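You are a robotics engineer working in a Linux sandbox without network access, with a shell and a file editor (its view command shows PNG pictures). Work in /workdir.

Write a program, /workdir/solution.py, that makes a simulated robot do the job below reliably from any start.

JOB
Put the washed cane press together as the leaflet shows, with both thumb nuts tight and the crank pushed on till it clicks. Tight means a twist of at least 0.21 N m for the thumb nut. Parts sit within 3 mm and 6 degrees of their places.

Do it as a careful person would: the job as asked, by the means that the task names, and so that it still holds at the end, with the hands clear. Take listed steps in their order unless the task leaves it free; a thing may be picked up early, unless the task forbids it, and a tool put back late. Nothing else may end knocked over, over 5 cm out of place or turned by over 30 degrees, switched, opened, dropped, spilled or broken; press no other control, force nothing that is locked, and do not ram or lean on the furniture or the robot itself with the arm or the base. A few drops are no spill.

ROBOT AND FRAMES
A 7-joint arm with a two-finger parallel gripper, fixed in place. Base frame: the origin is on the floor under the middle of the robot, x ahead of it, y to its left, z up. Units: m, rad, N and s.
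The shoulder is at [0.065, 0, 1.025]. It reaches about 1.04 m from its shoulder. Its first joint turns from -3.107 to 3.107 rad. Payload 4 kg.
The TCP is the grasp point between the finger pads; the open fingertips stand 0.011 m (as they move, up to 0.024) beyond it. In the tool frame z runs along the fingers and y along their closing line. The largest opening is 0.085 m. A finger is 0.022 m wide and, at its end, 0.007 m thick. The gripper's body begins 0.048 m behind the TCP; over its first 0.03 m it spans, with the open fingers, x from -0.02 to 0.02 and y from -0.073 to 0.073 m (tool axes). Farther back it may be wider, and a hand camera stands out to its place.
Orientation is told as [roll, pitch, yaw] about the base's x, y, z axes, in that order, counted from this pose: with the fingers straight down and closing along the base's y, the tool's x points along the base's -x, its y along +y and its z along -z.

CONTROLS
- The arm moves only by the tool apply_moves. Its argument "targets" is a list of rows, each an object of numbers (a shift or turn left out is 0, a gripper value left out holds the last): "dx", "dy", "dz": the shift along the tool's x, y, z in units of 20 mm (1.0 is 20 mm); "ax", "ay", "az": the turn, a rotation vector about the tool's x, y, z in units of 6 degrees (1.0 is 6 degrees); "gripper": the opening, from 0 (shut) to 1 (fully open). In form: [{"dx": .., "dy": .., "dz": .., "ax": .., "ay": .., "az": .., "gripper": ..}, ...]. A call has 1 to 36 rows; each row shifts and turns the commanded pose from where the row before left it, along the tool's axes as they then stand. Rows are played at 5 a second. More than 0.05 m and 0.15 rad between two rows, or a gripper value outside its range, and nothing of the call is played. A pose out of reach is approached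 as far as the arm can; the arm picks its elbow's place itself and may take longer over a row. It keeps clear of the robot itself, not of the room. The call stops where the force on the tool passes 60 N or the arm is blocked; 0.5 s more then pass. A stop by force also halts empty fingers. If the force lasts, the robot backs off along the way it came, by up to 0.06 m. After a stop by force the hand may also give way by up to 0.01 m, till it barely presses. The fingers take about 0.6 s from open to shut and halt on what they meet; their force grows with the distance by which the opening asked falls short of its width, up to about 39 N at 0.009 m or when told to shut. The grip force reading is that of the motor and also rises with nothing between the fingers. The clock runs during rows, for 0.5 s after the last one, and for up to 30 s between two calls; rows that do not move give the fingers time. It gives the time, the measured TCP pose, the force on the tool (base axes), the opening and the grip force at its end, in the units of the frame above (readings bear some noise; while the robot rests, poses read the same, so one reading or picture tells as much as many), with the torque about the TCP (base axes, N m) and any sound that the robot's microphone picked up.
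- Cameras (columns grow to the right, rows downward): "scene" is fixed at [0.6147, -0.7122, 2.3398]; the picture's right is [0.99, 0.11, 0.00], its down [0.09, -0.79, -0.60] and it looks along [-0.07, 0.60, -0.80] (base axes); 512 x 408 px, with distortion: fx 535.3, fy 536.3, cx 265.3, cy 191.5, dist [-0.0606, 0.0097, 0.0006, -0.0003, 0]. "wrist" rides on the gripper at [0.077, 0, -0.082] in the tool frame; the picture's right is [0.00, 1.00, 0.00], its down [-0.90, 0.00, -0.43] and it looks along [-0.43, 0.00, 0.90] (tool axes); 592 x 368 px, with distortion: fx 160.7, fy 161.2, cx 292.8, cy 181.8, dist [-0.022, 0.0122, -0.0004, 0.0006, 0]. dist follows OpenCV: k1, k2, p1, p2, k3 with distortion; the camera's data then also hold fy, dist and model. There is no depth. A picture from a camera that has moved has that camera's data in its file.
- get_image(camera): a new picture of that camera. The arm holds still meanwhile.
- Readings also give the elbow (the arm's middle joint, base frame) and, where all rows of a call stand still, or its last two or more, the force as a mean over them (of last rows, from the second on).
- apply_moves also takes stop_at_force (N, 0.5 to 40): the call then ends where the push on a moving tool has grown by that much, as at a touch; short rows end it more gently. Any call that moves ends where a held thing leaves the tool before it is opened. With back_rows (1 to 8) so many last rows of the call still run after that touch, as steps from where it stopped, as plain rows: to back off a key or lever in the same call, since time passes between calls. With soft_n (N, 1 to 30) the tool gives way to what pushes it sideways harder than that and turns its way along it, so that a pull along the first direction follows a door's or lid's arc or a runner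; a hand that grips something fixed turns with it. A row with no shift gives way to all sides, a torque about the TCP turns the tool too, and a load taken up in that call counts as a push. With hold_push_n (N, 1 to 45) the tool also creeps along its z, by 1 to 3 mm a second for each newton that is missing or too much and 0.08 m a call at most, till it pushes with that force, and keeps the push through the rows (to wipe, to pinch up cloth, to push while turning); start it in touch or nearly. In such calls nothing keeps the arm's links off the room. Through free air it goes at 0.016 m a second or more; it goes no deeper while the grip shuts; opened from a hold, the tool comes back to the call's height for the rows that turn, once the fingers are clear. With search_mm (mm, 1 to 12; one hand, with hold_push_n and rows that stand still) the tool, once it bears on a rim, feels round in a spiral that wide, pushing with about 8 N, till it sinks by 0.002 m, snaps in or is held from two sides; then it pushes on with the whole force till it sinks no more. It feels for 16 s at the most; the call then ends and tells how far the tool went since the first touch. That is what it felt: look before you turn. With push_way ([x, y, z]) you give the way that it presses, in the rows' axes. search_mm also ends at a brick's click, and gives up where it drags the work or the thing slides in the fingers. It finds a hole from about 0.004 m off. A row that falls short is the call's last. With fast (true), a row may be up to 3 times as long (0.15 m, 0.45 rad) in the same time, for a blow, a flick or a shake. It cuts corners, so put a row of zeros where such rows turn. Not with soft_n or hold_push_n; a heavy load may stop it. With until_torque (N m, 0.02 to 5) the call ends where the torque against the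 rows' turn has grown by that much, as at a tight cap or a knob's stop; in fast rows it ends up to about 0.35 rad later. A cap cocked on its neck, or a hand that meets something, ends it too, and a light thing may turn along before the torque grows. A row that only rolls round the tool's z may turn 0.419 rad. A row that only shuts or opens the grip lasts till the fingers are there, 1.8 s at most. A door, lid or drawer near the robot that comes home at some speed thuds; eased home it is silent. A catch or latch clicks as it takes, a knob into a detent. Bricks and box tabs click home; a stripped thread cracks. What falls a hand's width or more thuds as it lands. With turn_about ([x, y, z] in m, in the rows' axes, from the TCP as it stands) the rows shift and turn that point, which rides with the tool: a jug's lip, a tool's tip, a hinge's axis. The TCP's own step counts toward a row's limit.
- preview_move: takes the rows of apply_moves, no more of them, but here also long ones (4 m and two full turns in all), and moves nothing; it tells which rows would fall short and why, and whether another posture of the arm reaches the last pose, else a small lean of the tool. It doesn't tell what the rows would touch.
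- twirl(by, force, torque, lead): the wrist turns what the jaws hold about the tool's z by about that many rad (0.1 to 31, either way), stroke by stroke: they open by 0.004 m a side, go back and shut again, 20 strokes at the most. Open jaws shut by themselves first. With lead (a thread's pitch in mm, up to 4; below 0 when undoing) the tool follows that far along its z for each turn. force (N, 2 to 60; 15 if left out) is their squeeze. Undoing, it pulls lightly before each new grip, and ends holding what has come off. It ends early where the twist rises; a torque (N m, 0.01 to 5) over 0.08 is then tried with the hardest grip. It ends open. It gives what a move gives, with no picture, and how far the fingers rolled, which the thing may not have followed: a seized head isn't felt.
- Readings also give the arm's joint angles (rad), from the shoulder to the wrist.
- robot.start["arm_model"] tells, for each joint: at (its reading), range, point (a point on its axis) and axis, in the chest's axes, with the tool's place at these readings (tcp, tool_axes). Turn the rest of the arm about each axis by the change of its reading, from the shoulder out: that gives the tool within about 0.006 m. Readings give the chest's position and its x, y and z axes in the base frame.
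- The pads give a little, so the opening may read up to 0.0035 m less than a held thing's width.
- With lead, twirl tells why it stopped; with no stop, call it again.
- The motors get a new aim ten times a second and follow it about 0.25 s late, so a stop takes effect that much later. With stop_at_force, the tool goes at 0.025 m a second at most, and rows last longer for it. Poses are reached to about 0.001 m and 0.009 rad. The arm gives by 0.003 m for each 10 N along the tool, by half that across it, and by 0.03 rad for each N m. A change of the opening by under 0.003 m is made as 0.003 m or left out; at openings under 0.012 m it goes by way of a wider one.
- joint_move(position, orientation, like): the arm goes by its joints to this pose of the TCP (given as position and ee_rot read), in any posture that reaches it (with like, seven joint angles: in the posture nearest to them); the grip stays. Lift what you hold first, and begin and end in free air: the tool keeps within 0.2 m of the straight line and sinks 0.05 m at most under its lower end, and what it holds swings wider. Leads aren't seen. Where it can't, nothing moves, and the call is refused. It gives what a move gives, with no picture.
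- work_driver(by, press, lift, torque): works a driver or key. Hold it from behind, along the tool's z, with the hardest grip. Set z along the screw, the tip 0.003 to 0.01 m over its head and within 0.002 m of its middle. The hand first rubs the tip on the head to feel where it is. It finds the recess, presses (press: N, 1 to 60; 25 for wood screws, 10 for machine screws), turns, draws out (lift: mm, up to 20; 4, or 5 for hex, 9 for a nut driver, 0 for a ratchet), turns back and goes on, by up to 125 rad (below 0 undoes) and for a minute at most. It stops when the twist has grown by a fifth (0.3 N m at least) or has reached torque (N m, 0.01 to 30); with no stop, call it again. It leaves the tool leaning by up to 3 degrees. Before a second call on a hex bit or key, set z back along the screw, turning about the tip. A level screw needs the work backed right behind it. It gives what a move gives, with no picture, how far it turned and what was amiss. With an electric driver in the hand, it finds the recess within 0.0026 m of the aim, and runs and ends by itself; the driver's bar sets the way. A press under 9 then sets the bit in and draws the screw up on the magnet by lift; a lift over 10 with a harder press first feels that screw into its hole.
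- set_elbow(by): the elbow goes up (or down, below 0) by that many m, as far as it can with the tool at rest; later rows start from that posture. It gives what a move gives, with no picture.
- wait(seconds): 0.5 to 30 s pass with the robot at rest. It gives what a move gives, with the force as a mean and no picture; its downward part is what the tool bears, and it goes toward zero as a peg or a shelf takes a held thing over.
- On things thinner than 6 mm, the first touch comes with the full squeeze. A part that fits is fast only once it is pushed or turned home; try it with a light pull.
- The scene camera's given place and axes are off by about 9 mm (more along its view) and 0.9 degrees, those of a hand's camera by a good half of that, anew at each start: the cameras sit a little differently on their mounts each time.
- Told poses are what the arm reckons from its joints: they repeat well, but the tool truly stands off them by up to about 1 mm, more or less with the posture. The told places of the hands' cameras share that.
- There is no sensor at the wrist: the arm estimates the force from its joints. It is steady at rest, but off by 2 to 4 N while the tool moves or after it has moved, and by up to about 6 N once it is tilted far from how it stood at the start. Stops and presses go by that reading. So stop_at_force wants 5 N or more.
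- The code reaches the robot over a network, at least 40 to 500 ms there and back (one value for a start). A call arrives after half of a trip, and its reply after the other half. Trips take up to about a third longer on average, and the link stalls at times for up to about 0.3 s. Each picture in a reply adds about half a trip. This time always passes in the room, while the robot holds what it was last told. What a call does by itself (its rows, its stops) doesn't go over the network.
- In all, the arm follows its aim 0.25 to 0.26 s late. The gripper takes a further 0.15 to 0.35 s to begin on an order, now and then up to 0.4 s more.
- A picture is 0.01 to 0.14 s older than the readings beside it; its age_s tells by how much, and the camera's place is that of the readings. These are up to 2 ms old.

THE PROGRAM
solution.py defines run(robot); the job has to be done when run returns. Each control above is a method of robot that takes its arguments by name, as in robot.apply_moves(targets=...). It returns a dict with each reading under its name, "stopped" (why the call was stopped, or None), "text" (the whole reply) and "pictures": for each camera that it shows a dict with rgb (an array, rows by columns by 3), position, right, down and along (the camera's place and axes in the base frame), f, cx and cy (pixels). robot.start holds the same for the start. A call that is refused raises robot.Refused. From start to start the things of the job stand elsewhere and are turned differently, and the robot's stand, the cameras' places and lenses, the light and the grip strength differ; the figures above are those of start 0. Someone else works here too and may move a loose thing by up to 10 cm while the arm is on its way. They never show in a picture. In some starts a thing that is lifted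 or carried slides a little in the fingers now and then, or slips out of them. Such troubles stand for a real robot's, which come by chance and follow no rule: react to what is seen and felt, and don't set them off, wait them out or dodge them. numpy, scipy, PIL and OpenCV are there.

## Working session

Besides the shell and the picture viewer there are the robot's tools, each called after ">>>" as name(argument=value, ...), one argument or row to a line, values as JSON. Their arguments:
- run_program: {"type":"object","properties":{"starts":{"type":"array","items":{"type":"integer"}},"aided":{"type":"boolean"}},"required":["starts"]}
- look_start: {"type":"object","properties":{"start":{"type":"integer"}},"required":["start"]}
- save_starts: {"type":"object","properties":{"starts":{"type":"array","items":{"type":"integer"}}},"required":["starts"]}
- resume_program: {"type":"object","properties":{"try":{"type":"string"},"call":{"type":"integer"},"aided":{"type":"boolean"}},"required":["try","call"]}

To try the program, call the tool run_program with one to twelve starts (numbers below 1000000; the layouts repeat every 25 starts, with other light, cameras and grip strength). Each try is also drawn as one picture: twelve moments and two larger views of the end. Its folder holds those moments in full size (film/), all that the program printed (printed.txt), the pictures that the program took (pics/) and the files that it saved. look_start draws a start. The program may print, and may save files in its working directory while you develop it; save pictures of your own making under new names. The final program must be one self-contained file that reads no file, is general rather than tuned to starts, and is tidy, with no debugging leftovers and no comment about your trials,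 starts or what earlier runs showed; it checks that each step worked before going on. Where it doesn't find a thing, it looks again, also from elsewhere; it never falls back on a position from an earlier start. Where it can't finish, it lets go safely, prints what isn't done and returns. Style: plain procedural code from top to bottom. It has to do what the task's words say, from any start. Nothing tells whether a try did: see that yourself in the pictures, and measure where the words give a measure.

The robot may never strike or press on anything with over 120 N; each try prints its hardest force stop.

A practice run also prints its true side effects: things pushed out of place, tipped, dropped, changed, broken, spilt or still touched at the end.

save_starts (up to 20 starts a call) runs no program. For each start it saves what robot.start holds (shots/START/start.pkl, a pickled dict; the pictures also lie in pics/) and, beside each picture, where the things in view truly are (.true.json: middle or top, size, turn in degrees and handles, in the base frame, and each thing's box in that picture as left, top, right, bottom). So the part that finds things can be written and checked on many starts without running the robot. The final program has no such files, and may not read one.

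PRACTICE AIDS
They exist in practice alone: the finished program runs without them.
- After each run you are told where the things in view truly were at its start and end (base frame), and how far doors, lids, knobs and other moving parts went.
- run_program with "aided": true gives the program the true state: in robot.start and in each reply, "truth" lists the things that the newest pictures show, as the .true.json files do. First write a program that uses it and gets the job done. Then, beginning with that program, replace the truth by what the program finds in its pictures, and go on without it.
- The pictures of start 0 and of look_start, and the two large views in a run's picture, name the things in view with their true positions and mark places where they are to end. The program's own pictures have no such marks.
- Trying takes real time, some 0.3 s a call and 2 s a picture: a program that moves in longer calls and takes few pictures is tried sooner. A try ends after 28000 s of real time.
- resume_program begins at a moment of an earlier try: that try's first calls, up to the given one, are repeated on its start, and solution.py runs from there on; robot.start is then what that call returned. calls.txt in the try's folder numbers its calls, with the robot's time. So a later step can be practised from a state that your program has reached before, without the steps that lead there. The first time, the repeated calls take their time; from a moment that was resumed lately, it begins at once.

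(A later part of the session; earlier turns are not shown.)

View /workdir/runs/056_start217/film.png

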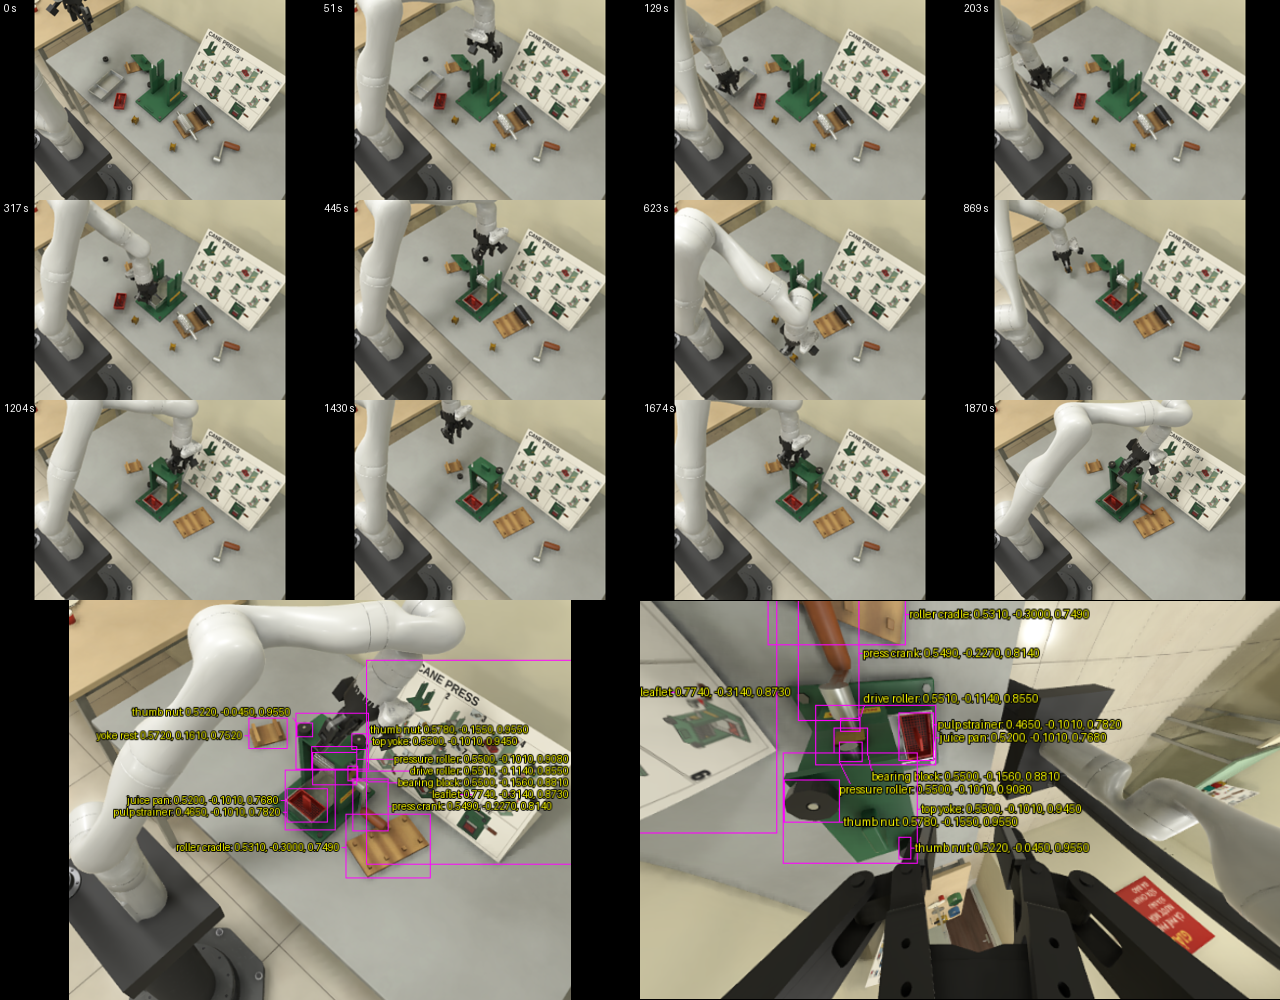

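```bash
cd /workdir && sed -n 520,960p solution.py
```

```text
    return T


def note(reply):
    W.reply = reply
    W.tool = pose(reply["position"], Rotation.from_euler("xyz", reply["ee_rot"]).as_matrix() @ DOWN)
    W.opening = reply["opening"]
    W.knocks += "passed its limit" in str(reply["stopped"])
    W.clicked |= any(sound in str(reply.get("heard")) for sound in ("click", "snap"))
    if W.held and (W.opening < 0.5 * W.grip.width or "left the tool" in str(reply["stopped"])):
        thing, W.held = W.held, None
        thing.pose, thing.lost_at = None, carry(W.tool @ W.in_hand, MODELS[thing.kind].middle)
        raise Setback(f"the {thing.kind} left the fingers")
    return reply


def between(A, B, share):
    return pose(A[:3, 3] + share * (B[:3, 3] - A[:3, 3]), A[:3, :3]) @ spin(share * turn_of(inv(A) @ B))


def line(A, B, step, turn=0.12):
    """Evenly spaced poses after A, up to B."""
    distance, angle = apart(A, B)
    count = int(np.ceil(max(distance / step, angle / turn, 1)))
    return [between(A, B, (k + 1) / count) for k in range(count)]


def play(poses, **options):
    """Moves the tool through the poses; tells whether it got to the end."""
    rows, poses = [], [step for A, B in zip([W.tool] + poses, poses) for step in line(A, B, 0.045, 0.14)]
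    for A, B in zip([W.tool] + poses, poses):
        step = inv(A) @ B
        values = [*step[:3, 3] / 0.02, *turn_of(step) / np.radians(6)]
        rows.append(dict(zip(("dx", "dy", "dz", "ax", "ay", "az"), map(float, values))))
    for k in range(0, len(rows), 36):
        if note(W.robot.apply_moves(targets=rows[k:k + 36], **options))["stopped"]:
            return False
    return True


def move(poses):
    """Moves through free air."""
    if not play(poses):
        raise Setback(W.reply["stopped"])


def go(goal, step=0.03):
    move(line(W.tool, goal, step))


def set_fingers(opening):
    rows = [{"gripper": float(np.clip(opening / FULL_OPEN, 0, 1))}] + [{"dz": 0.0}] * 3
    return note(W.robot.apply_moves(targets=rows))


def swing_to(T):
    """Goes to T by the joints; where the robot finds no way of its own, row by row along the same arc."""
    angles, joints = Rotation.from_matrix(T[:3, :3] @ DOWN).as_euler("xyz"), posture(T)
    try:
        reply = note(W.robot.joint_move(position=T[:3, 3].tolist(), orientation=angles.tolist(), like=joints.tolist()))
        if reply["stopped"]:
            raise Setback(reply["stopped"])
    except W.robot.Refused:
        way = [W.tool] + [tool_at(q) for q in np.linspace(W.reply["joint angles"], joints, 12)[1:-1]] + [T]
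        move([step for A, B in zip(way, way[1:]) for step in line(A, B, 0.03)])
        go(T)


def settle(goal):
    """Goes to a nearby pose in free air and takes out what the arm falls short by."""
    for _ in range(3):
        go(goal, 0.01)
        distance, angle = apart(W.tool, goal)
        if distance < 0.0006 and angle < 0.006:
            return


def press(way, force, rows=3, **options):
    """Pushes along a direction (base axes) with a steady force."""
    return note(W.robot.apply_moves(targets=[{"dz": 0.0}] * rows, hold_push_n=force,
                                    push_way=(way @ W.tool[:3, :3]).tolist(), **options))


def look():
    note(W.robot.wait(seconds=0.5))
    return make_view(W.robot.get_image(camera="wrist")["pictures"]["wrist"], W.tool, W.opening)


# ---------------------------------------------------------------- finding things on the table

CELL = 0.004
GRID = np.moveaxis(np.mgrid[-0.25:1.0:CELL, -0.9:1.0:CELL], 0, -1)
LEVEL = np.zeros(3)
EASILY_MOVED = ("nut", "block", "cradle", "yoke rest")


def looks(colour, solids, falls=(), lies=(LEVEL,), lift=0.0):
    """How a thing shows: its colour and the solids that have it, the turns in which it may lie after a fall,
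    those in which it is laid out, and how high its usual support is."""
    return SimpleNamespace(colour=colour, solids=solids, lies=lies, rests=(*lies, *falls), lift=lift)


LOOKS = {
    "yoke": looks("green", [0], (PI * X, (PI - 0.615) * X), (LEVEL, 0.565 * X, -0.565 * X)),
    "strainer": looks("red", [0, 1, 2, 3, 4], (PI / 2 * X, PI / 2 * Y)),
    "crank": looks("brown", [2], (PI * X,)),
    "pan": looks("steel", [0]),
    "pressure roller": looks("black", [0], lift=0.009),
    "drive roller": looks("steel", [0], lift=0.009),
    "block": looks("brass", [0, 1, 2], (PI / 2 * X, PI / 2 * Y)),
    "nut": looks("black", [0], (PI * X, PI / 2 * X)),
    "cradle": looks("wood", [0]),
    "yoke rest": looks("wood", [0]),
    "frame": looks("green", [0]),
    "leaflet": looks("steel", [0]),
}
NUT_BOSS = looks("brass", [1])


def yawed(model, T, angle):
    return nudged(T, np.r_[0, 0, 0, 0, 0, angle], carry(T, model.middle))


def period_of(model, T):
    """The yaw after which a thing that lies so looks the same again; zero if it is round."""
    for angle, period in ((0.5, 0), (PI, PI)):
        if depths(model, carry(inv(T) @ yawed(model, T, angle), model.points[::3])).min(1).max() < 0.003:
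            return period
    return 2 * PI


def lying(kind, turn, spot=(0, 0), yaw=0.0):
    """The pose of a thing that lies on the table, turned so, with its middle over the spot."""
    model, T = MODELS[kind], spin(yaw * Z) @ spin(turn)
    foot = carry(T, model.corners)[:, 2].min()
    return pose([*(spot - carry(T, model.middle)[:2]), W.table - foot]) @ T


def top_view(views, height, blockers):
    """The pictures laid out on a level plane, averaged over those that show each spot."""
    points = np.dstack([GRID, np.full(GRID.shape[:2], height)])
    coarse = cv2.resize(points, None, fx=1 / 3, fy=1 / 3)
    total, weights = 1e-3, 1e-3
    for view in views:
        shown = in_sight(view, coarse.reshape(-1, 3), blockers).reshape(coarse.shape[:2]).astype(np.float32)
        shown = cv2.resize(cv2.erode(shown, np.ones((3, 3))), points.shape[1::-1])
        weight = (shown / np.square(points - view.camera[:3, 3]).sum(2) ** 2)[..., None]
        total, weights = total + weight * sample(view.balanced, pixels(view, points)), weights + weight
    balanced = (total / weights).astype(np.float32)
    return SimpleNamespace(balanced=balanced, colours={}, field=edge_field(150 * balanced @ OPPONENT.T, 0.8))


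def footprint(solids, T, origin, shape):
    """The cells that the solids cover, seen from above; origin is the place of the first cell."""
    mask = np.zeros(shape, np.uint8)
    for corners in solids:
        spots = (carry(T, corners)[:, :2] - origin)[:, ::-1] / CELL * 16
        cv2.fillConvexPoly(mask, cv2.convexHull(spots.round().astype(np.int32)), 255, cv2.LINE_AA, 4)
    return mask.astype(np.float32) / 255


def likely_spots(top, kind, turn, allowed, count):
    """The poses at which the thing's colour and outline match the top view best."""
    model, shows = MODELS[kind], LOOKS[kind]
    half = int(model.radius / CELL) + 4
    yaws = np.arange(0, max(period_of(model, spin(turn)) - 0.01, 0.01), min(0.008 / model.radius, 0.3))
    scores = []
    for yaw in yaws:
        patch = (lying(kind, turn, yaw=yaw), -half * CELL, (2 * half + 1,) * 2)
        whole, tinted = footprint(model.solids, *patch), footprint([model.solids[k] for k in shows.solids], *patch)
        edges = edge_field(np.dstack([whole * 200] * 3), 0.8)
        colours = tinted / tinted.sum()
        if shows.colour != "steel":
            ring = cv2.dilate(whole, np.ones((7, 7))) - cv2.dilate(whole, np.ones((3, 3)))
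            colours -= 0.7 * ring / ring.sum()
        scores.append(cv2.filter2D(colour_map(top, shows.colour), -1, colours) + 1.5 * sum(
            cv2.filter2D(top.field[..., k], -1, edges[..., k]) for k in (0, 1)) / norm(edges, axis=2).sum())
    best, which, found = np.max(scores, 0) * allowed, np.argmax(scores, 0), []
    for _ in range(count):
        cell = np.unravel_index(best.argmax(), best.shape)
        found.append(lying(kind, turn, GRID[cell], yaws[which[cell]]))
        best[norm(GRID - GRID[cell], axis=2) < max(0.02, 0.4 * model.radius)] = 0
    return found


@lru_cache
def insides(kind, solids):
    """Points inside these solids of a thing, and models of its other solids."""
    mixer, points, others = np.random.default_rng(0), [], []
    for k, corners in enumerate(MODELS[kind].solids):
        if k in solids:
            points.append(0.2 * corners.mean(0) + 0.8 * mixer.dirichlet([1.5 / len(corners)] * len(corners), 60) @ corners)
        else:
            others.append(make_model([corners / MM], 50))
    return np.vstack(points), others


def colour_fill(views, kind, T, blockers, shows):
    """How well some solids of a thing have their colour in the pictures."""
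    points, others = insides(kind, tuple(shows.solids))
    points, blockers = carry(T, points), [*blockers, *((model, T) for model in others)]
    values = [sample(colour_map(view, shows.colour), pixels(view, points)[None])[0][in_sight(view, points, blockers)]
              for view in views]
    return np.concatenate(values + [[0]]).mean()


def likeness(views, kind, T, blockers):
    fill = colour_fill(views, kind, T, blockers, LOOKS[kind])
    return edge_support(views, MODELS[kind], T, blockers)[0] * (0.3 + 0.7 * fill)


def is_shown(view, kind, T, blockers):
    """Whether a picture has the thing at this pose; glare may take its colour, but not its outline."""
    return edge_support([view], MODELS[kind], T, blockers)[0] > 0.45 or likeness([view], kind, T, blockers) > 0.28


def best_views(views, kind, T, blockers, count):
    points = carry(T, MODELS[kind].points[::5])
    return sorted(views, key=lambda view: -in_sight(view, points, blockers).mean() ** 2
                  / norm(points.mean(0) - view.camera[:3, 3]))[:count]


def fit_near(views, kind, T, blockers, askew, span=0.01, twist=0.12):
    """The best pose of a lying thing near T; also tried end for end, where only details tell its ends apart.
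    One that is askew may lie on something else, at any height and tilt."""
    model = MODELS[kind]
    period = period_of(model, T)
    squarish = kind == "block"
    twists = np.arange(-7, 9) * PI / 16 if squarish else np.unique(np.arange(-2, 3) * twist * (period > 0))
    rise = 0.005 if askew else 0.003 if kind == "yoke" or LOOKS[kind].lift else 0.0007
    tilt = 0.1 if askew else 0.05 if kind == "yoke" else 0
    slack = [0.005, 0.005, rise, tilt, tilt, 0.15 * (period > 0)]
    fits = [best_fit(views, model, [yawed(model, T, end + a) for a in twists], shift_grid(span, 0.0015), slack, blockers,
                     6 if squarish else 2) for end in ((0, PI) if period > PI else (0,))]
    return max(fits, key=lambda T: edge_support(views, model, T, blockers)[0]
               + (0.3 * colour_fill(views, kind, T, blockers, NUT_BOSS) if kind == "nut" else 0))


def fit_leaning(views, kind, T, blockers):
    """The best pose near T of a thing that leans on something or lies on top of it."""
    model = MODELS[kind]
    spot = carry(T, model.middle)[:2]
    tilts = [LEVEL] + [angle * heading(k * PI / 4) for angle in (0.2, 0.4, 0.6) for k in range(8)]
    ends = np.arange(0, max(period_of(model, T), PI) - 0.1, PI)
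    starts = [lying(kind, (spin(tilt) @ T)[:3, :3], spot, end) for tilt in tilts for end in ends]
    shifts = np.vstack([shift_grid(0.016, 0.002) + lift * Z for lift in np.arange(0, 0.025, 0.006)])
    return best_fit(views, model, starts, shifts, [0.005] * 3 + [0.15] * 3, blockers, 8, reaches=(3, 3, 2, 2, 1.5, 1.5))


def all_of(kind):
    return [thing for thing in W.things if thing.kind == kind]


def loose_things():
    return [thing for thing in W.things if not thing.fixed and thing is not W.held]


def solid_things(*but):
    """Model and pose of all that stands on the table or in the press."""
    return [(MODELS[thing.kind], thing.pose) for thing in W.things
            if thing.pose is not None and thing is not W.held and all(thing is not other for other in but)]


def middle_of(thing):
    return carry(thing.pose, MODELS[thing.kind].middle)


def last_place(thing):
    """Where a thing's middle is, or was when it got lost; None if it has never been seen."""
    return thing.lost_at if thing.pose is None else middle_of(thing)


def is_something_else(thing, T):
    """Whether what shows at this pose is the other thing of its kind, or has been mistaken for it before."""
    known = thing.mistaken + [middle_of(other) for other in all_of(thing.kind) if other.pose is not None]
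    return any(norm(carry(T, MODELS[thing.kind].middle) - middle) < 0.018 for middle in known)


def sighting(views, thing, T, askew, strayed):
    """A pose that the pictures suggest for a thing, with a score that sinks where it overlaps its neighbours."""
    model, blockers = MODELS[thing.kind], solid_things()
    score = likeness(views, thing.kind, T, blockers)
    if strayed:
        fixed = solid_things(*loose_things())
        bulky = solid_things(*(other for other in W.things if other.fixed or other.kind in EASILY_MOVED))
        has_room = clearance(model, [T], fixed) > -0.005 and clearance(model, [T], bulky) > -0.5 * model.half.min()
        score = max(score, edge_support(views, model, T, blockers)[0] - 0.27) * has_room
        overlap = np.clip(-clearance(model, [T], blockers), 0, 0.006)
        askew, score = askew or overlap > 0, score - 10 * overlap
    score = 0 if is_something_else(thing, T) else score - 0.04 * askew
    return SimpleNamespace(pose=T, askew=askew, views=views, score=score)


def ranked(sightings):
    return sorted(sightings, key=lambda seen: -seen.score)


def leaning_sightings(thing, flat):
    """Sightings of the thing at a tilt, from the best of those that have it lie flat."""
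    found = []
    for count in (4, 1):
        for seen in ranked(flat + found)[:count]:
            T = fit_leaning(seen.views, thing.kind, seen.pose, solid_things())
            found.append(sighting(seen.views, thing, T, True, True))
    return [seen for seen in found if seen.score > max(ranked(flat)[0].score + 0.03, 0.43)]


def search(views, things, strayed, near=None):
    """Looks for these things in the pictures, anywhere in reach or only round a place, and sets their poses.
    Things that have strayed may have tipped over or landed on something."""
    tops = {}
    region = (norm(GRID - SHOULDER[:2], axis=2) < 0.95) & ((GRID - W.frame[:2, 3]) @ W.frame[:2, 1] > W.front + 0.005)
    region &= norm(GRID - W.frame[:2, 3], axis=2) < 0.75 if near is None else norm(GRID - near[:2], axis=2) < 0.18
    for thing in things:
        thing.pose = None
    for thing in things:
        kind, shows, blockers = thing.kind, LOOKS[thing.kind], solid_things()
        height = 0.03 if MODELS[kind].half[2] > 0.0135 else 0.012
        if height not in tops:
            tops[height] = top_view(views, W.table + height, blockers)
        free = region.astype(np.float32)
        for other in W.things:
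            colours = (shows.colour, LOOKS[other.kind].colour)
            rules_out = colours[0] == colours[1] if strayed else "wood" not in colours
            if rules_out and other.pose is not None and other is not W.held:
                free *= 1 - footprint(MODELS[other.kind].solids, other.pose, GRID[0, 0], free.shape)
        count = 10 if shows.colour == "steel" else 4      # steel is as grey as much else
        spots = [likely_spots(tops[height], kind, turn, free, count) for turn in (shows.rests if strayed else shows.lies)]
        supports = {(shows.lift, False), (0, False), (0.01, True)} if strayed else {(shows.lift, False)}
        found = []
        for rank in zip(*spots):
            for T, (lift, askew) in product(rank, supports):
                clearest = best_views(views, kind, T, blockers, 4)
                T = fit_near(clearest, kind, pose(lift * Z) @ T, blockers, askew)
                found.append(sighting(clearest, thing, T, askew, strayed))
            if ranked(found)[0].score > 0.45:
                break
        if strayed and kind in PINCHES and ranked(found)[0].score < 0.66:
            found += leaning_sightings(thing, found)
        best = ranked(found)[0]
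        if best.score > 0.3:
            thing.pose, thing.askew, thing.views = best.pose, best.askew, best.views if strayed else []
            if "roller" in kind:        # its turn about its own axis doesn't show
                thing.pose = best.pose @ spin(np.arctan2(-best.pose[2, 1], best.pose[2, 2]) * X)


# ---------------------------------------------------------------- grips and ways

def pinch(point, closing, width, bite, room=16, cost=0.0, way=-Z):
    """A place to hold a part (mm): the point between the pads, their closing line, the part's width there,
    how far beyond the point the fingers may reach along their way, and how much wider they open."""
    return SimpleNamespace(point=np.array(point) * MM, closing=closing, width=width * MM, bite=bite * MM,
                           opening=min((width + room) * MM, FULL_OPEN), cost=cost, way=way)


def altered(record, **changes):
    return SimpleNamespace(**{**vars(record), **changes})


def roller_pinches():
    """Across the drum; or by its end faces above the shaft, where it lies against the other roller."""
    return [pinch((0, 0, 0), np.cos(a) * Y + np.sin(a) * Z, 48, 12 - 14 * abs(a), 14, abs(a), np.sin(a) * Y - np.cos(a) * Z)
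            for a in (0, 0.2, -0.2, 0.35, -0.35)] + [pinch((0, 0, 18.5), X, 80.8, 6, cost=3)]


def from_both_ends(pinches, middle):
    """The pinches, and the same from the other side of the level plane at this height (mm)."""
    return pinches + [altered(spot, point=spot.point + 2 * (middle * MM - spot.point[2]) * Z, way=Z) for spot in pinches]


def from_the_side(point, closing, width, bite):
    """Pinches for a part that has tipped over."""
    return [pinch(point, closing, width, bite, 14, 0.5, side * np.cross(closing, Z)) for side in (1, -1)]


PINCHES = {
    "pan": [pinch((0, -83.7, 22), Y, 2.7, 14, 22), pinch((0, -83.7, 22), Y, 2.7, 8, 16, 0.4),
            pinch((0, -28.8, 14), Y, 2.5, 8, 22, 1),
            pinch((45, 0, 22), X, 2.7, 14, 22, 1), pinch((-45, 0, 22), X, 2.7, 14, 22, 1)],
    "strainer": [pinch((0, 0, 44), Y, 6, 12), pinch((0, 0, 44), X, 22, 12, cost=0.1)]
    + [pinch((30 * side, 0, 10), Y, 50, 9, 14, 1.5, way) for side in (1, -1) for way in (Z, -Z, -side * X)]
    + from_the_side((0, 0, 40), X, 22, 10) + from_the_side((0, 0, 40), Y, 6, 10),
    "drive roller": roller_pinches(),
    "block": from_both_ends([pinch((0, 0, 27), X, 23, 7.5, 14), pinch((0, 0, 24), Y, 28, 8, 14, 1)], 18.5)
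    + from_the_side((0, 0, 18.5), X, 23, 8) + from_the_side((0, 0, 18.5), Y, 28, 8),
    "pressure roller": roller_pinches(),
    "yoke": [pinch((0, 0, 22), Y, 14, 11), pinch((0, 0, 22), X, 43, 11, cost=0.1)]
    + [pinch((0, 32 * side, 3.75), Z, 7.5, 12, 14, 1, -side * Y) for side in (1, -1)]
    + [pinch((55 * side, 0, -13), X, 10, 10, 14, 1, Z) for side in (1, -1)],
    "nut": from_both_ends([pinch((0, 0, 11), heading(k * PI / 6), 31.5, 7, 14) for k in range(6)], 9.5)
    + from_the_side((0, 0, 11), X, 31.5, 9),
    "crank": from_both_ends([pinch((x, 0, 0), Y, 26, 10.5, 14, 0.04 * (7 - x)) for x in (7, 5, 3, 1)]
                            + [pinch((x, 82, 0), Y, 25, 10, 14, 0.006 * x) for x in (50, 80)]
                            + [pinch((23.6, 45, 0), X, 6.4, 9, 16, 0.8), pinch((80, 82, 0), Y, 25, 5, 10, 1.5)], 0),
}


def makeshift_pinches(thing):
    """Narrow, shallow pinches from above and all round, for a part that has come to rest against something.
    One that takes the part by its corners only turns it square to the pads, for the next try."""
    model, upward = MODELS[thing.kind], thing.pose[2, :3]
    down = -np.sign(upward) * np.eye(3)[np.abs(upward).argmax()]
    pinches = []
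    for k, aside, depth in product(range(12), (0, -8, 8), (9, 14, 19)):
        closing = Rotation.from_rotvec(k * PI / 12 * down).apply(np.roll(down, 1))
        axes = np.column_stack([np.cross(closing, down), closing, down])
        x, y, z = ((model.points - model.middle) @ axes).T / MM
        tips = z[np.abs(x - aside) < 11].min() + depth
        whole, upper = (y[(np.abs(x - aside) < 11) & (z < tips - margin)] for margin in (0, 6))
        width = np.ptp(whole)
        if 5 < width < min(np.ptp(upper) + 0.7, 75):
            point = model.middle / MM + axes @ [aside, whole.min() + width / 2, tips - 5]
            pinches.append(pinch(point, closing, width, 5, 8, width / 8 + abs(aside) / 16 - depth / 10, down))
    return pinches


def grips_with(pinches, step=6):
    """Each pinch with the camera on either side and with leans about the closing line; poses in the part's axes."""
    grips = []
    for spot, side, lean in product(pinches, (1, -1), np.radians(np.arange(-48, 49, step))):
        along = Rotation.from_rotvec(lean * spot.closing).apply(spot.way)
        axes = np.column_stack([np.cross(side * spot.closing, along), side * spot.closing, along])
        depth = max((spot.bite - PAD_HALF * abs(np.sin(lean))) / np.cos(lean), 0.005)
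        excess = depth * np.cos(lean) + PAD_HALF * abs(np.sin(lean)) - spot.bite
        aside = -excess / (axes[:, 0] @ spot.way) if lean else 0     # a leaning pad holds nearer to its lower corner
        tcp = spot.point + along * (depth - tip_of(spot.width)) + aside * axes[:, 0]
        grips.append(altered(spot, pose=pose(tcp, axes)))
    return grips


def lean_of(T):
    return np.arccos(np.clip(-T[2, 2], -1, 1))


def way_up(T, height):
    """Poses from T straight up to the height, drawn in where the arm's length asks."""
    rise = max(height - T[2, 3], 0)
    way = [within_reach(pose(h * Z) @ T) for h in np.linspace(0, rise, 2 + int(rise / 0.03))]
    crowding = 0.36 - norm(way[-1][:2, 3] - SHOULDER[:2])
    if crowding > 0:
        way += line(way[-1], pose(crowding * heading(bearing(way[-1][:3, 3]))) @ way[-1], 0.03)
```

```bash
cd /workdir && sed -n 960,1420p solution.py
```

```text
        way += line(way[-1], pose(crowding * heading(bearing(way[-1][:3, 3]))) @ way[-1], 0.03)
    return way


def backed_off(T, distance, out=Z):
    """T moved in the plane of the pads, as nearly along the way out as that allows."""
    way = out - out @ T[:3, 1] * T[:3, 1]
    return within_reach(pose(distance * way / norm(way)) @ T)


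def clearance(model, poses, obstacles):
    """The least gap between a model at these poses and the obstacles or the table."""
    least = 0.03
    for T in poses:
        corners = carry(T, model.corners)
        least = min(least, corners[:, 2].min() - W.table + 0.002)
        for other, P in obstacles:
            others = carry(P, other.corners)
            if (corners.min(0) < others.max(0) + least).all() and (others.min(0) < corners.max(0) + least).all():
                least = min(least, gap(model, T, other, P))
        if least < 0:
            break
    return least


def strain(T):
    """How awkward a tool pose is for the arm; infinite where the arm can't work."""
    joints = posture(T) if lean_of(T) < 1.05 and abs(T[2, 1]) < 0.87 else None
    if joints is None or (T[:3, 3] - WRIST * T[:3, 2])[2] < W.table + 0.2:
        return np.inf
    outward = -T[:3, 2] @ heading(bearing(T[:3, 3]))
    elbow, bend, roll = joints[3], joints[5], abs(joints[6])
    return (lean_of(T) ** 2 + 2 * max(outward - 0.3, 0) + 2 * max(0.4 - elbow, 0)
            + 2 * max(0.35 - abs(bend), 0) + 0.7 * (bend < 0) + 2 * max(roll - 2.4, 0) ** 2 + 0.02 * roll)


def place(T, entry=0.02, out=Z, seat=False):
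    """Where a part lies or is to go, and how far and which way it moves straight to come free from there."""
    return SimpleNamespace(pose=T, entry=entry, out=out, seat=seat)


def way_gap(spot, grip, kind, obstacles):
    """The least gap on the way up from a place, for the open hand and for the part that it lifts."""
    T, model, hand = spot.pose @ grip.pose, MODELS[kind], hand_model(grip.opening)
    free = pose((spot.entry + 0.005) * spot.out) @ T
    way = [T, backed_off(T, 0.015, spot.out)] + way_up(backed_off(T, 0.03, spot.out), W.table + 0.31)
    if any(posture(step) is None for step in way + [free]):
        return -1
    least = 0.03
    for solid, poses, against, allowance in (
            (hand, [T, backed_off(T, 0.015), backed_off(T, 0.03)], [(model, spot.pose)], 0.003),
            (hand_model(grip.width), [T], obstacles, 0), (hand, way, obstacles, 0),
            (model, [pose(h * Z) @ free @ inv(grip.pose) for h in (0.01, 0.03, 0.05)], obstacles, 0.003)):
        if least > 0:
            least = min(least, clearance(solid, poses, against) + allowance)
    return least


def times_missed(thing, grip):
    return sum(np.allclose([grip.point, grip.closing], [missed.point, missed.closing]) for missed in thing.misses)


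def cheapest_route(costs, ends):
    """The (place, grip) pairs that lead from place 0 to one of the ends in at most three moves; costs[place, grip]."""
    to_go, moves = np.where(ends, 0, np.inf), {}
    for _ in range(3):
        arrivals = costs + to_go[:, None]
        totals = costs + arrivals.min(0) + 2
        for k in np.flatnonzero(totals.min(1) < to_go):
            grip = totals[k].argmin()
            to_go[k], moves[k] = totals[k, grip], (grip, arrivals[:, grip].argmin())
    route, k = [], 0
    while k in moves:
        grip, after = moves[k]
        route += [(k, grip), (after, grip)]
        k = after
    return route


def plan_move(thing, grips, seats, spots):
    """The easiest grip and the place to go next, on a route over the spots to a seat or, without seats, to a spot."""
    obstacles, places = solid_things(thing), [place(thing.pose)] + seats + spots
    costs = np.array([[grip.cost / 2 + strain(spot.pose @ grip.pose) for grip in grips] for spot in places])
    costs += [[1.5 * apart(spot.pose, thing.pose)[0]] for spot in places]
    costs[0] += [1.5 * times_missed(thing, grip) for grip in grips]
    ends, checked = np.array([False] + [spot.seat or not seats for spot in places[1:]]), set()
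    if thing.kind == "crank" and seats:       # it can only be pushed on straight when held by the hub
        costs[np.ix_(ends, [grip.point[1] > 0 for grip in grips])] = np.inf
    while route := cheapest_route(costs, ends):
        fresh = [pair for pair in route if pair not in checked]
        if not fresh:
            return grips[route[0][1]], places[route[1][0]]
        k, g = fresh[0]
        least = way_gap(places[k], grips[g], thing.kind, obstacles)
        costs[k, g] += 150 * max(0.006 - least, 0) if least > 0.001 else np.inf
        checked.add((k, g))


def parking_places(thing, turns=None):
    """Poses on free stretches of the table where a part can be put down: turned so, or else as it can rest."""
    hull = ConvexHull(W.known_table).equations
    spots = GRID[::5, ::5].reshape(-1, 2)
    spots = spots[(spots @ hull[:, :2].T + hull[:, 2]).max(1) < -0.04]
    spots = spots[(spots - W.frame[:2, 3]) @ W.frame[:2, 1] > W.front + 0.08]
    taken = np.vstack([carry(T, model.points[::4])[:, :2] for model, T in solid_things(thing)])
    room = np.array([norm(taken - spot, axis=1).min() for spot in spots]) - MODELS[thing.kind].radius
    merit = (np.minimum(room, 0.06) - 0.25 * np.abs(norm(spots - SHOULDER[:2], axis=1) - 0.5)
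             - 0.1 * norm(spots - middle_of(thing)[:2], axis=1))
    places = []
    for _ in range(3):
        best = merit.argmax()
        if room[best] > 0.005:
            places += [place(lying(thing.kind, turn, spots[best], yaw))
                       for turn in turns or LOOKS[thing.kind].rests for yaw in np.arange(12) * PI / 6]
        merit[norm(spots - spots[best], axis=1) < 0.12] = -1
    return places


def makeshift_grips(thing):
    """The best few of the makeshift grips that have room where the part lies."""
    def cost(grip):
        return grip.cost + strain(thing.pose @ grip.pose) + 1.5 * times_missed(thing, grip)

    obstacles, grips = solid_things(thing), sorted(grips_with(makeshift_pinches(thing), 12), key=cost)
    return list(islice((grip for grip in grips if cost(grip) < np.inf
                        and way_gap(place(thing.pose), grip, thing.kind, obstacles) > 0.001), 40))


def find_plan(thing, seats):
    """A grip and the place to go with it: a seat if that can be done, else a free stretch of the table."""
    grips = grips_with(PINCHES[thing.kind])
    plan = plan_move(thing, grips, seats, []) or plan_move(thing, grips, seats, parking_places(thing))
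    if plan is None and (grips := makeshift_grips(thing)):
        plan = plan_move(thing, grips, [], parking_places(thing))
    return plan


def load():
    """Model and pose, in the tool's axes, of the hand and of what it holds."""
    return [(hand_model(round(W.opening, 3)), np.eye(4))] + ([(MODELS[W.held.kind], W.in_hand)] if W.held else [])


def room_along(way):
    """The least gap that the hand and what it holds keep from all else at these tool poses."""
    return min(clearance(model, [T @ P for T in way], solid_things()) for model, P in load())


def free_way_up(T, height):
    """The way straight up from T; where that would brush something, one that steps aside first."""
    straight = way_up(T, height)
    if room_along(straight[1:]) > 0:
        return straight
    asides = [within_reach(pose(0.05 * heading(k * PI / 4)) @ T) for k in range(8)]
    best = max((line(T, aside, 0.005) + way_up(aside, height)[1:] for aside in asides), key=room_along)
    return [T] + best if room_along(best) > 0.002 else straight


def travel(goal):
    """Up, across by the joints at a height that clears the press and the leaflet, and down to the goal."""
    corners = np.vstack([carry(T, model.corners) for model, T in load()])
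    tall = [(MODELS[thing.kind], thing.pose) for thing in all_of("leaflet") if thing.pose is not None]
    for height in W.table + np.arange(0.27, 0.5, 0.015):
        up, down = free_way_up(W.tool, height), free_way_up(goal, height)
        start, end = posture(up[-1]), posture(down[-1])
        if end is None:
            continue
        start = np.array(W.reply["joint angles"]) if start is None else start
        across = [tool_at(q) for q in np.linspace(start, end, 15)]
        if (min(carry(T, corners)[:, 2].min() for T in across) > W.table + 0.25
                and min(clearance(model, [T @ P for T in across], tall) for model, P in load()) > 0.025):
            break
    else:
        raise NoWay("there is no free way across")
    if len(up) > 2 or W.tool[2, 3] < height - 0.002:
        move(up[1:])
    swing_to(down[-1])
    if apart(down[-1], goal)[0] > 0.002:
        move(down[-2::-1])


def at_height(T, height):
    return within_reach(pose((height - T[2, 3]) * Z) @ T)


def least_height(T):
    """The TCP's height at which the load passes over the loose things, and the forearm over the press."""
    foot = min(carry(T @ P, model.corners)[:, 2].min() for model, P in load())
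    return W.table + max(T[2, 3] - foot + 0.065, WRIST * T[2, 2] + 0.29)


def stops_round_press(goal, like):
    """The tool's stops, held like this pose, on its way round the front of the press to where it goes in to the goal.
    For a goal on top that is the press's side, far from the table's edge."""
    now, then = carry(inv(W.frame), [W.tool[:3, 3], goal[:3, 3]])
    if now[2] > 0.2:
        return []
    first = np.arctan2(now[0], -now[1])
    last = np.arctan2(then[0], -then[1]) if then[2] < 0.15 else np.copysign(PI / 2, now[0] + then[0])
    corners = [angle for angle in np.array([-3, -1, 1, 3]) * np.sign(last - first) * PI / 4
               if (angle - first) * (last - angle) > 0 and abs(angle - first) > 0.35]
    stops = []
    for angle in corners + [last]:
        ray = np.array([np.sin(angle), -np.cos(angle)])
        spot = carry(W.frame, [*(ray / np.abs(ray).max() * [0.19, 0.16]), now[2]])
        swung = spin((bearing(spot) - bearing(like[:3, 3])) * Z) @ like
        stops.append(within_reach(pose(spot, swung[:3, :3])))
    return stops + [within_reach(pose(spot, goal[:3, :3]))]


def low_way(stops):
    """Poses straight from stop to stop, turned as the joints would turn them and no higher than need be;
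    None where there is no such way."""
    if any(posture(stop) is None for stop in stops):
        return None
    ends = [(T[:2, 3], room_along([at_height(T, max(T[2, 3], least_height(T)))])) for T in (stops[0], stops[-1])]
    track, heights = [stops[0]], [stops[0][2, 3]]
    for A, B in zip(stops, stops[1:]):
        swing = posture(B) - posture(A)
        count = 1 + int(max(apart(A, B)[0] / 0.027, np.abs(swing).max() / 0.11))
        for share in np.arange(1, count + 1) / count:
            T = pose(between(A, B, share)[:3, 3], tool_at(posture(A) + share * swing)[:3, :3])
            margin = min(0.02, *(0.8 * room + 0.2 * norm(T[:2, 3] - spot) for spot, room in ends))
            height = max(least_height(T), B[2, 3])
            while room_along([at_height(T, height)]) < margin and height < W.table + 0.4:
                height += 0.015
            track.append(T)
            heights.append(height)
    way = [stops[0], *map(at_height, track, maximum_filter1d(heights, 3)), stops[-1]]
    way = [T for A, B in zip(way, way[1:]) for T in line(A, B, 0.03)]
    joints = [W.reply["joint angles"]] + [posture(T) for T in way]
    smooth = all(q is not None for q in joints) and np.abs(np.diff(joints, axis=0)).max() < 0.4
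    return way if smooth and room_along(way) > 0.001 else None


def bring(goal):
    """Brings the held part to just short of its place, low over the table so that it can't fall far."""
    T = within_reach(pose((goal.entry + 0.015) * goal.out) @ goal.pose @ inv(W.in_hand))
    routes = [stops_round_press(T, like) for like in (W.tool, T)] + ([] if goal.seat else [[]])
    ways = list(filter(None, (low_way([W.tool, *stops, T]) for stops in routes)))
    if ways:
        move(min(ways, key=lambda way: sum((step[2, 3] - W.table) ** 3 for step in way)))
    else:
        travel(T)


# ---------------------------------------------------------------- getting to know the table

USUAL_TABLE = 0.74
LEFTMOST = 1.55     # the farthest that the arm swings left to look round; beyond is the robot's mast
CAMERA_MOUNT = pose([0.0769, 0, -0.0815], [-0.3488, -0.349, 1.5428])
LOOSE_KINDS = ("yoke", "strainer", "crank", "pan", "pressure roller", "drive roller", "block", "block", "nut", "nut",
               "cradle", "yoke rest")


def lookout(angle, reach=0.6, height=0.3):
    return within_reach(upright([*(SHOULDER + reach * heading(angle))[:2], W.table + height], angle))


def frame_in(view):
    """The frame's pose from one picture, and how well its outline is supported there."""
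    green = sum(cv2.blur(sample(colour_map(view, "green"), pixels(view, np.dstack(
        [GRID, np.full(GRID.shape[:2], W.table + h)]))), (31, 31)) for h in (0.01, 0.06, 0.11, 0.16))
    green *= (norm(GRID - SHOULDER[:2], axis=2) < 0.8) & (GRID[..., 0] > 0.1)
    spot = GRID[np.unravel_index(green.argmax(), green.shape)]
    starts = [pose([*spot, W.table], a * Z) for a in np.radians(np.arange(0, 360, 8))]
    T = best_fit([view], MODELS["frame"], starts, shift_grid(0.1, 0.004), [0.01, 0.01, 0.01, 0, 0, 0.05])
    return T, edge_support([view], MODELS["frame"], T)[0]


def fit_frame(views, hand, pads, mount, rough):
    """The camera's mount and the frame's pose that suit the pictures best, and the share of the outline they explain."""
    frame = MODELS["frame"]
    for view in views:
        view.camera = view.tool @ mount
    starts = [nudged(rough, [0, 0, z, 0, 0, a], rough[:3, 3]) for z in (-0.01, 0, 0.01) for a in (-0.04, 0, 0.04)]
    first = best_fit(views, frame, starts, shift_grid(0.02, 0.002), [0.01] * 3 + [0, 0, 0.05])

    def poses_at(x):
        return mount @ pose(x[:3], x[3:6]), nudged(first, x[6:], first[:3, 3])

    def sights_at(x):
        camera, T = poses_at(x)
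        return [(view, view.tool @ camera, frame, T, ()) for view in views] + [(hand, camera, pads, np.eye(4), ())]

    slack = [0.004] * 3 + [0.015] * 3 + [0.01] * 3 + [0.001, 0.001, 0.03]
    camera, T = poses_at(fit_edges(sights_at, slack, (4, 3, 3, 2, 2, 1.5, 1.5, 1.5)))
    return camera, T, edge_support(views, frame, T)[0]


def calibrate(views):
    """Finds how the hand camera sits on its mount, and the frame's pose, from pictures that differ by a roll.
    The frame looks much the same from both ends, so both are tried."""
    pads, brightest = pad_model(), np.max([view.balanced for view in views], 0)
    hand = altered(views[0], contrast=brightest * 150 @ OPPONENT.T, camera=W.mount, hand=[], field=None)
    starts = [pose(z * Z) for z in np.arange(-0.011, 0.012, 0.002)]
    mount = inv(best_fit([hand], pads, starts, shift_grid(0.011, 0.001), [0.003] * 3 + [0] * 3)) @ W.mount
    fits = [fit_frame(views, hand, pads, mount, W.frame @ spin(end * Z)) for end in (0, PI)]
    W.mount, W.frame, support = max(fits, key=lambda fit: fit[2])
    W.table, W.things[0].pose, hand.camera = W.frame[2, 3], W.frame, W.mount
    for view in views:
        view.camera = view.tool @ W.mount
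    return min(support, edge_support([hand], pads, np.eye(4))[0])


def learn_grey(views):
    """Takes the table's colour from a ring round the frame."""
    square = shift_grid(0.18, 0.01)
    ring = carry(W.frame, square[norm(square, axis=1) > 0.16])
    W.grey = np.median(np.vstack([sample(view.rgb, pixels(view, ring)[None])[0][in_sight(view, ring, solid_things())]
                                  for view in views]), 0)
    for view in views:
        balance(view)


def find_frame(hint):
    """Finds the frame with the hand camera, trying the hinted direction first; returns the pictures taken over it."""
    for angle in (bearing(hint[:3, 3]), 0.5, -0.2, 1.1, -0.8):
        travel(lookout(angle, 0.5, 0.33))
        W.frame, support = frame_in(look())
        if support < 0.25:
            continue
        above = within_reach(upright(carry(W.frame, [0, -0.02, 0.3]), bearing(W.frame[:3, 3])))
        views = []
        for roll in (-1.35, -2.7, 0, 1.35, 2.7):
            swing_to(above @ spin(roll * Z))
            views.append(look())
        if calibrate(views) > 0.45:
            learn_grey(views)
            return views
        W.mount, W.table, W.things[0].pose = CAMERA_MOUNT, USUAL_TABLE, None
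    raise Setback("the press frame isn't to be seen")


def find_leaflet(scene, hint, views):
    """The leaflet's stand, which the hand has to keep clear of; hint is the frame as the scene picture has it."""
    model = MODELS["leaflet"]
    starts = [hint @ pose(0.3 * Y, a * Z) for a in np.radians(np.arange(-36, 37, 3))]
    T = best_fit([scene], model, starts, shift_grid(0.48, 0.008), [0.01, 0.01, 0.002, 0, 0, 0.05], keep=4)
    T = W.frame @ inv(hint) @ T
    views = best_views(views, "leaflet", T, [], 4)
    starts = [T @ spin(a * Z) for a in (-0.04, -0.02, 0, 0.02, 0.04)]
    T = best_fit(views, model, starts, shift_grid(0.04, 0.003), [0.01, 0.01, 0, 0, 0, 0.05])
    return T if edge_support(views, model, T)[0] > 0.35 else None


def find_front_edge(views):
    """Where the table ends in front of the press, along the frame's y."""
    xs, ys = np.arange(-0.4, 0.4, 0.01), np.arange(-0.5, -0.14, 0.004)
    points = carry(W.frame, [(x, y, 0) for y in ys for x in xs])
    steps = 0
    for view in views:
        shown = in_sight(view, points, solid_things()).reshape(len(ys), -1)
        colours = sample(view.balanced, pixels(view, points).reshape(len(ys), -1, 2))
        steps += (np.minimum(norm(colours[2:] - colours[:-2], axis=2), 0.15) * (shown[2:] & shown[:-2])).sum(1)
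    return ys[1 + steps.argmax()]


def views_from(poses):
    """Pictures from those of the poses that the hand can get to."""
    views = []
    for T in poses:
        try:
            travel(T)
        except NoWay:
            continue
        views.append(look())
    if not views:
        raise NoWay("there is no free way to a place to look from")
    return views


def sweep(offsets, reach=0.6):
    angles = np.unique(np.minimum(bearing(W.frame[:3, 3]) + np.array(offsets), LEFTMOST))
    return views_from(lookout(angle, reach) for angle in angles)


def survey():
    scene = make_view(W.robot.start["pictures"]["scene"])
    hint, _ = frame_in(scene)
    views = find_frame(hint)
    all_of("leaflet")[0].pose = find_leaflet(scene, hint, views)
    views += sweep((-0.7, -0.35, 0.3, 0.6, 0.95))
    W.front = find_front_edge(views)
    search(views, loose_things(), False)
    look_for([thing for thing in loose_things() if thing.kind in PINCHES and thing.pose is None])
    cradle, rollers = all_of("cradle")[0], all_of("drive roller") + all_of("pressure roller")
    if cradle.pose is None and all(roller.pose is not None for roller in rollers):      # it lies hidden under them
        cradle.pose = pose([*(rollers[0].pose + rollers[1].pose)[:2, 3] / 2, W.table], rollers[0].pose[:3, :3])
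    W.known_table = np.vstack([carry(T, model.corners)[:, :2] for model, T in solid_things(*all_of("leaflet"))])


def views_round(point):
    """Pictures of a place from above, with the camera on three sides."""
    above = lookout(min(bearing(point), LEFTMOST), np.clip(norm(point[:2] - SHOULDER[:2]), 0.36, 0.8), 0.27)
    return views_from(above @ spin(side * Z) for side in (-1.6, 0, 1.6))


def look_for(things, near=None):
    """Looks for things that aren't where they were: first round the place where they were, then all over.
    What has only been seen from afar is then looked at from above."""
    if near is not None:
        search(views_round(near), things, True, near)
    for reach in (0.6, 0.42):
        missing = [thing for thing in things if thing.pose is None]
        if missing:
            search(sweep((-1.1, -0.7, -0.35, 0, 0.35, 0.7, 1.1), reach), missing, True)
    for thing in things:
        if thing.pose is not None and (near is None or norm((middle_of(thing) - near)[:2]) > 0.11):
            search(views_round(middle_of(thing)), [thing], True, middle_of(thing))


def has_moved(view, thing):
    """Whether a picture that shows the thing's place plainly has no such thing there."""
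    blockers = solid_things(thing)
    if in_sight(view, carry(thing.pose, MODELS[thing.kind].points[::5]), blockers).mean() < 0.6:
        return False
    T = fit_near([view], thing.kind, thing.pose, blockers, thing.askew, 0.004, 0)
    return not is_shown(view, thing.kind, T, blockers)


def look_again(things):
    """Looks for these things afresh, from elsewhere, and marks those that are where they were thought to be."""
    things = sorted(things, key=lambda thing: LOOSE_KINDS.index(thing.kind))
    for thing in things:
        thing.lost_at = last_place(thing)
    look_for(things, np.mean([thing.lost_at for thing in things], 0))
    for thing in things:
        thing.confirmed = thing.pose is not None and norm(middle_of(thing) - thing.lost_at) < 0.004


def neighbours(thing, distance):
    """The other loose things that reach to within this distance of a thing's middle."""
    return [other for other in loose_things() if other is not thing and other.pose is not None
            and norm((middle_of(other) - last_place(thing))[:2]) < distance + MODELS[other.kind].radius]


# ---------------------------------------------------------------- handling

def see_held(view, in_the_open=True):
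    """Measures how the held part sits between the pads, where it may have slid or swung; tells how clearly it shows."""
    kind, blockers = W.held.kind, solid_things()
    model, gripped, closing = MODELS[kind], view.tool @ W.gripped, view.tool[:3, 1]
    across = np.cross(closing, -Z) / norm(np.cross(closing, -Z))
    axes = np.column_stack([across, closing, np.cross(across, closing)])
    pads = carry(view.tool, (tip_of(W.opening) - 0.01) * Z)
    start, sinks = (gripped, np.arange(0, 0.009, 0.0005)) if in_the_open else (view.tool @ W.in_hand, [0])
    T = best_fit([view], model, [start], np.outer(sinks, axes[:, 2]), [0.0003, 0.0005, 0.001, 0.005, 0.02, 0.01],
                 blockers, axes=axes, about=pads)
    support, length = edge_support([view], model, T, blockers)
    if support < 0.52 and in_the_open:
        rolls = np.arange(-12, 13) * 0.07 if kind == "crank" else [0]
        starts = [nudged(gripped @ spin(roll * X), np.r_[0, 0, 0, swing * closing], pads)
                  for swing in np.arange(-12, 13) * 0.06 for roll in rolls]
        shifts = shift_grid(0.009, 0.0015, across, axes[:, 2]) + 0.004 * axes[:, 2]
        slid = best_fit([view], model, starts, shifts, [0.002, 0.0005, 0.002, 0.05 if kind == "crank" else 0.01, 0.05, 0.02],
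                        blockers, keep=5, axes=axes, about=pads)
        share, extent = edge_support([view], model, slid, blockers)
        if share > max(support + 0.1, 0.42) and share * extent > 1.15 * support * length:
            T, support, length, W.gripped = slid, share, extent, inv(view.tool) @ slid
    if support > 0.3 and length > 50:
        W.in_hand = inv(view.tool) @ T
```

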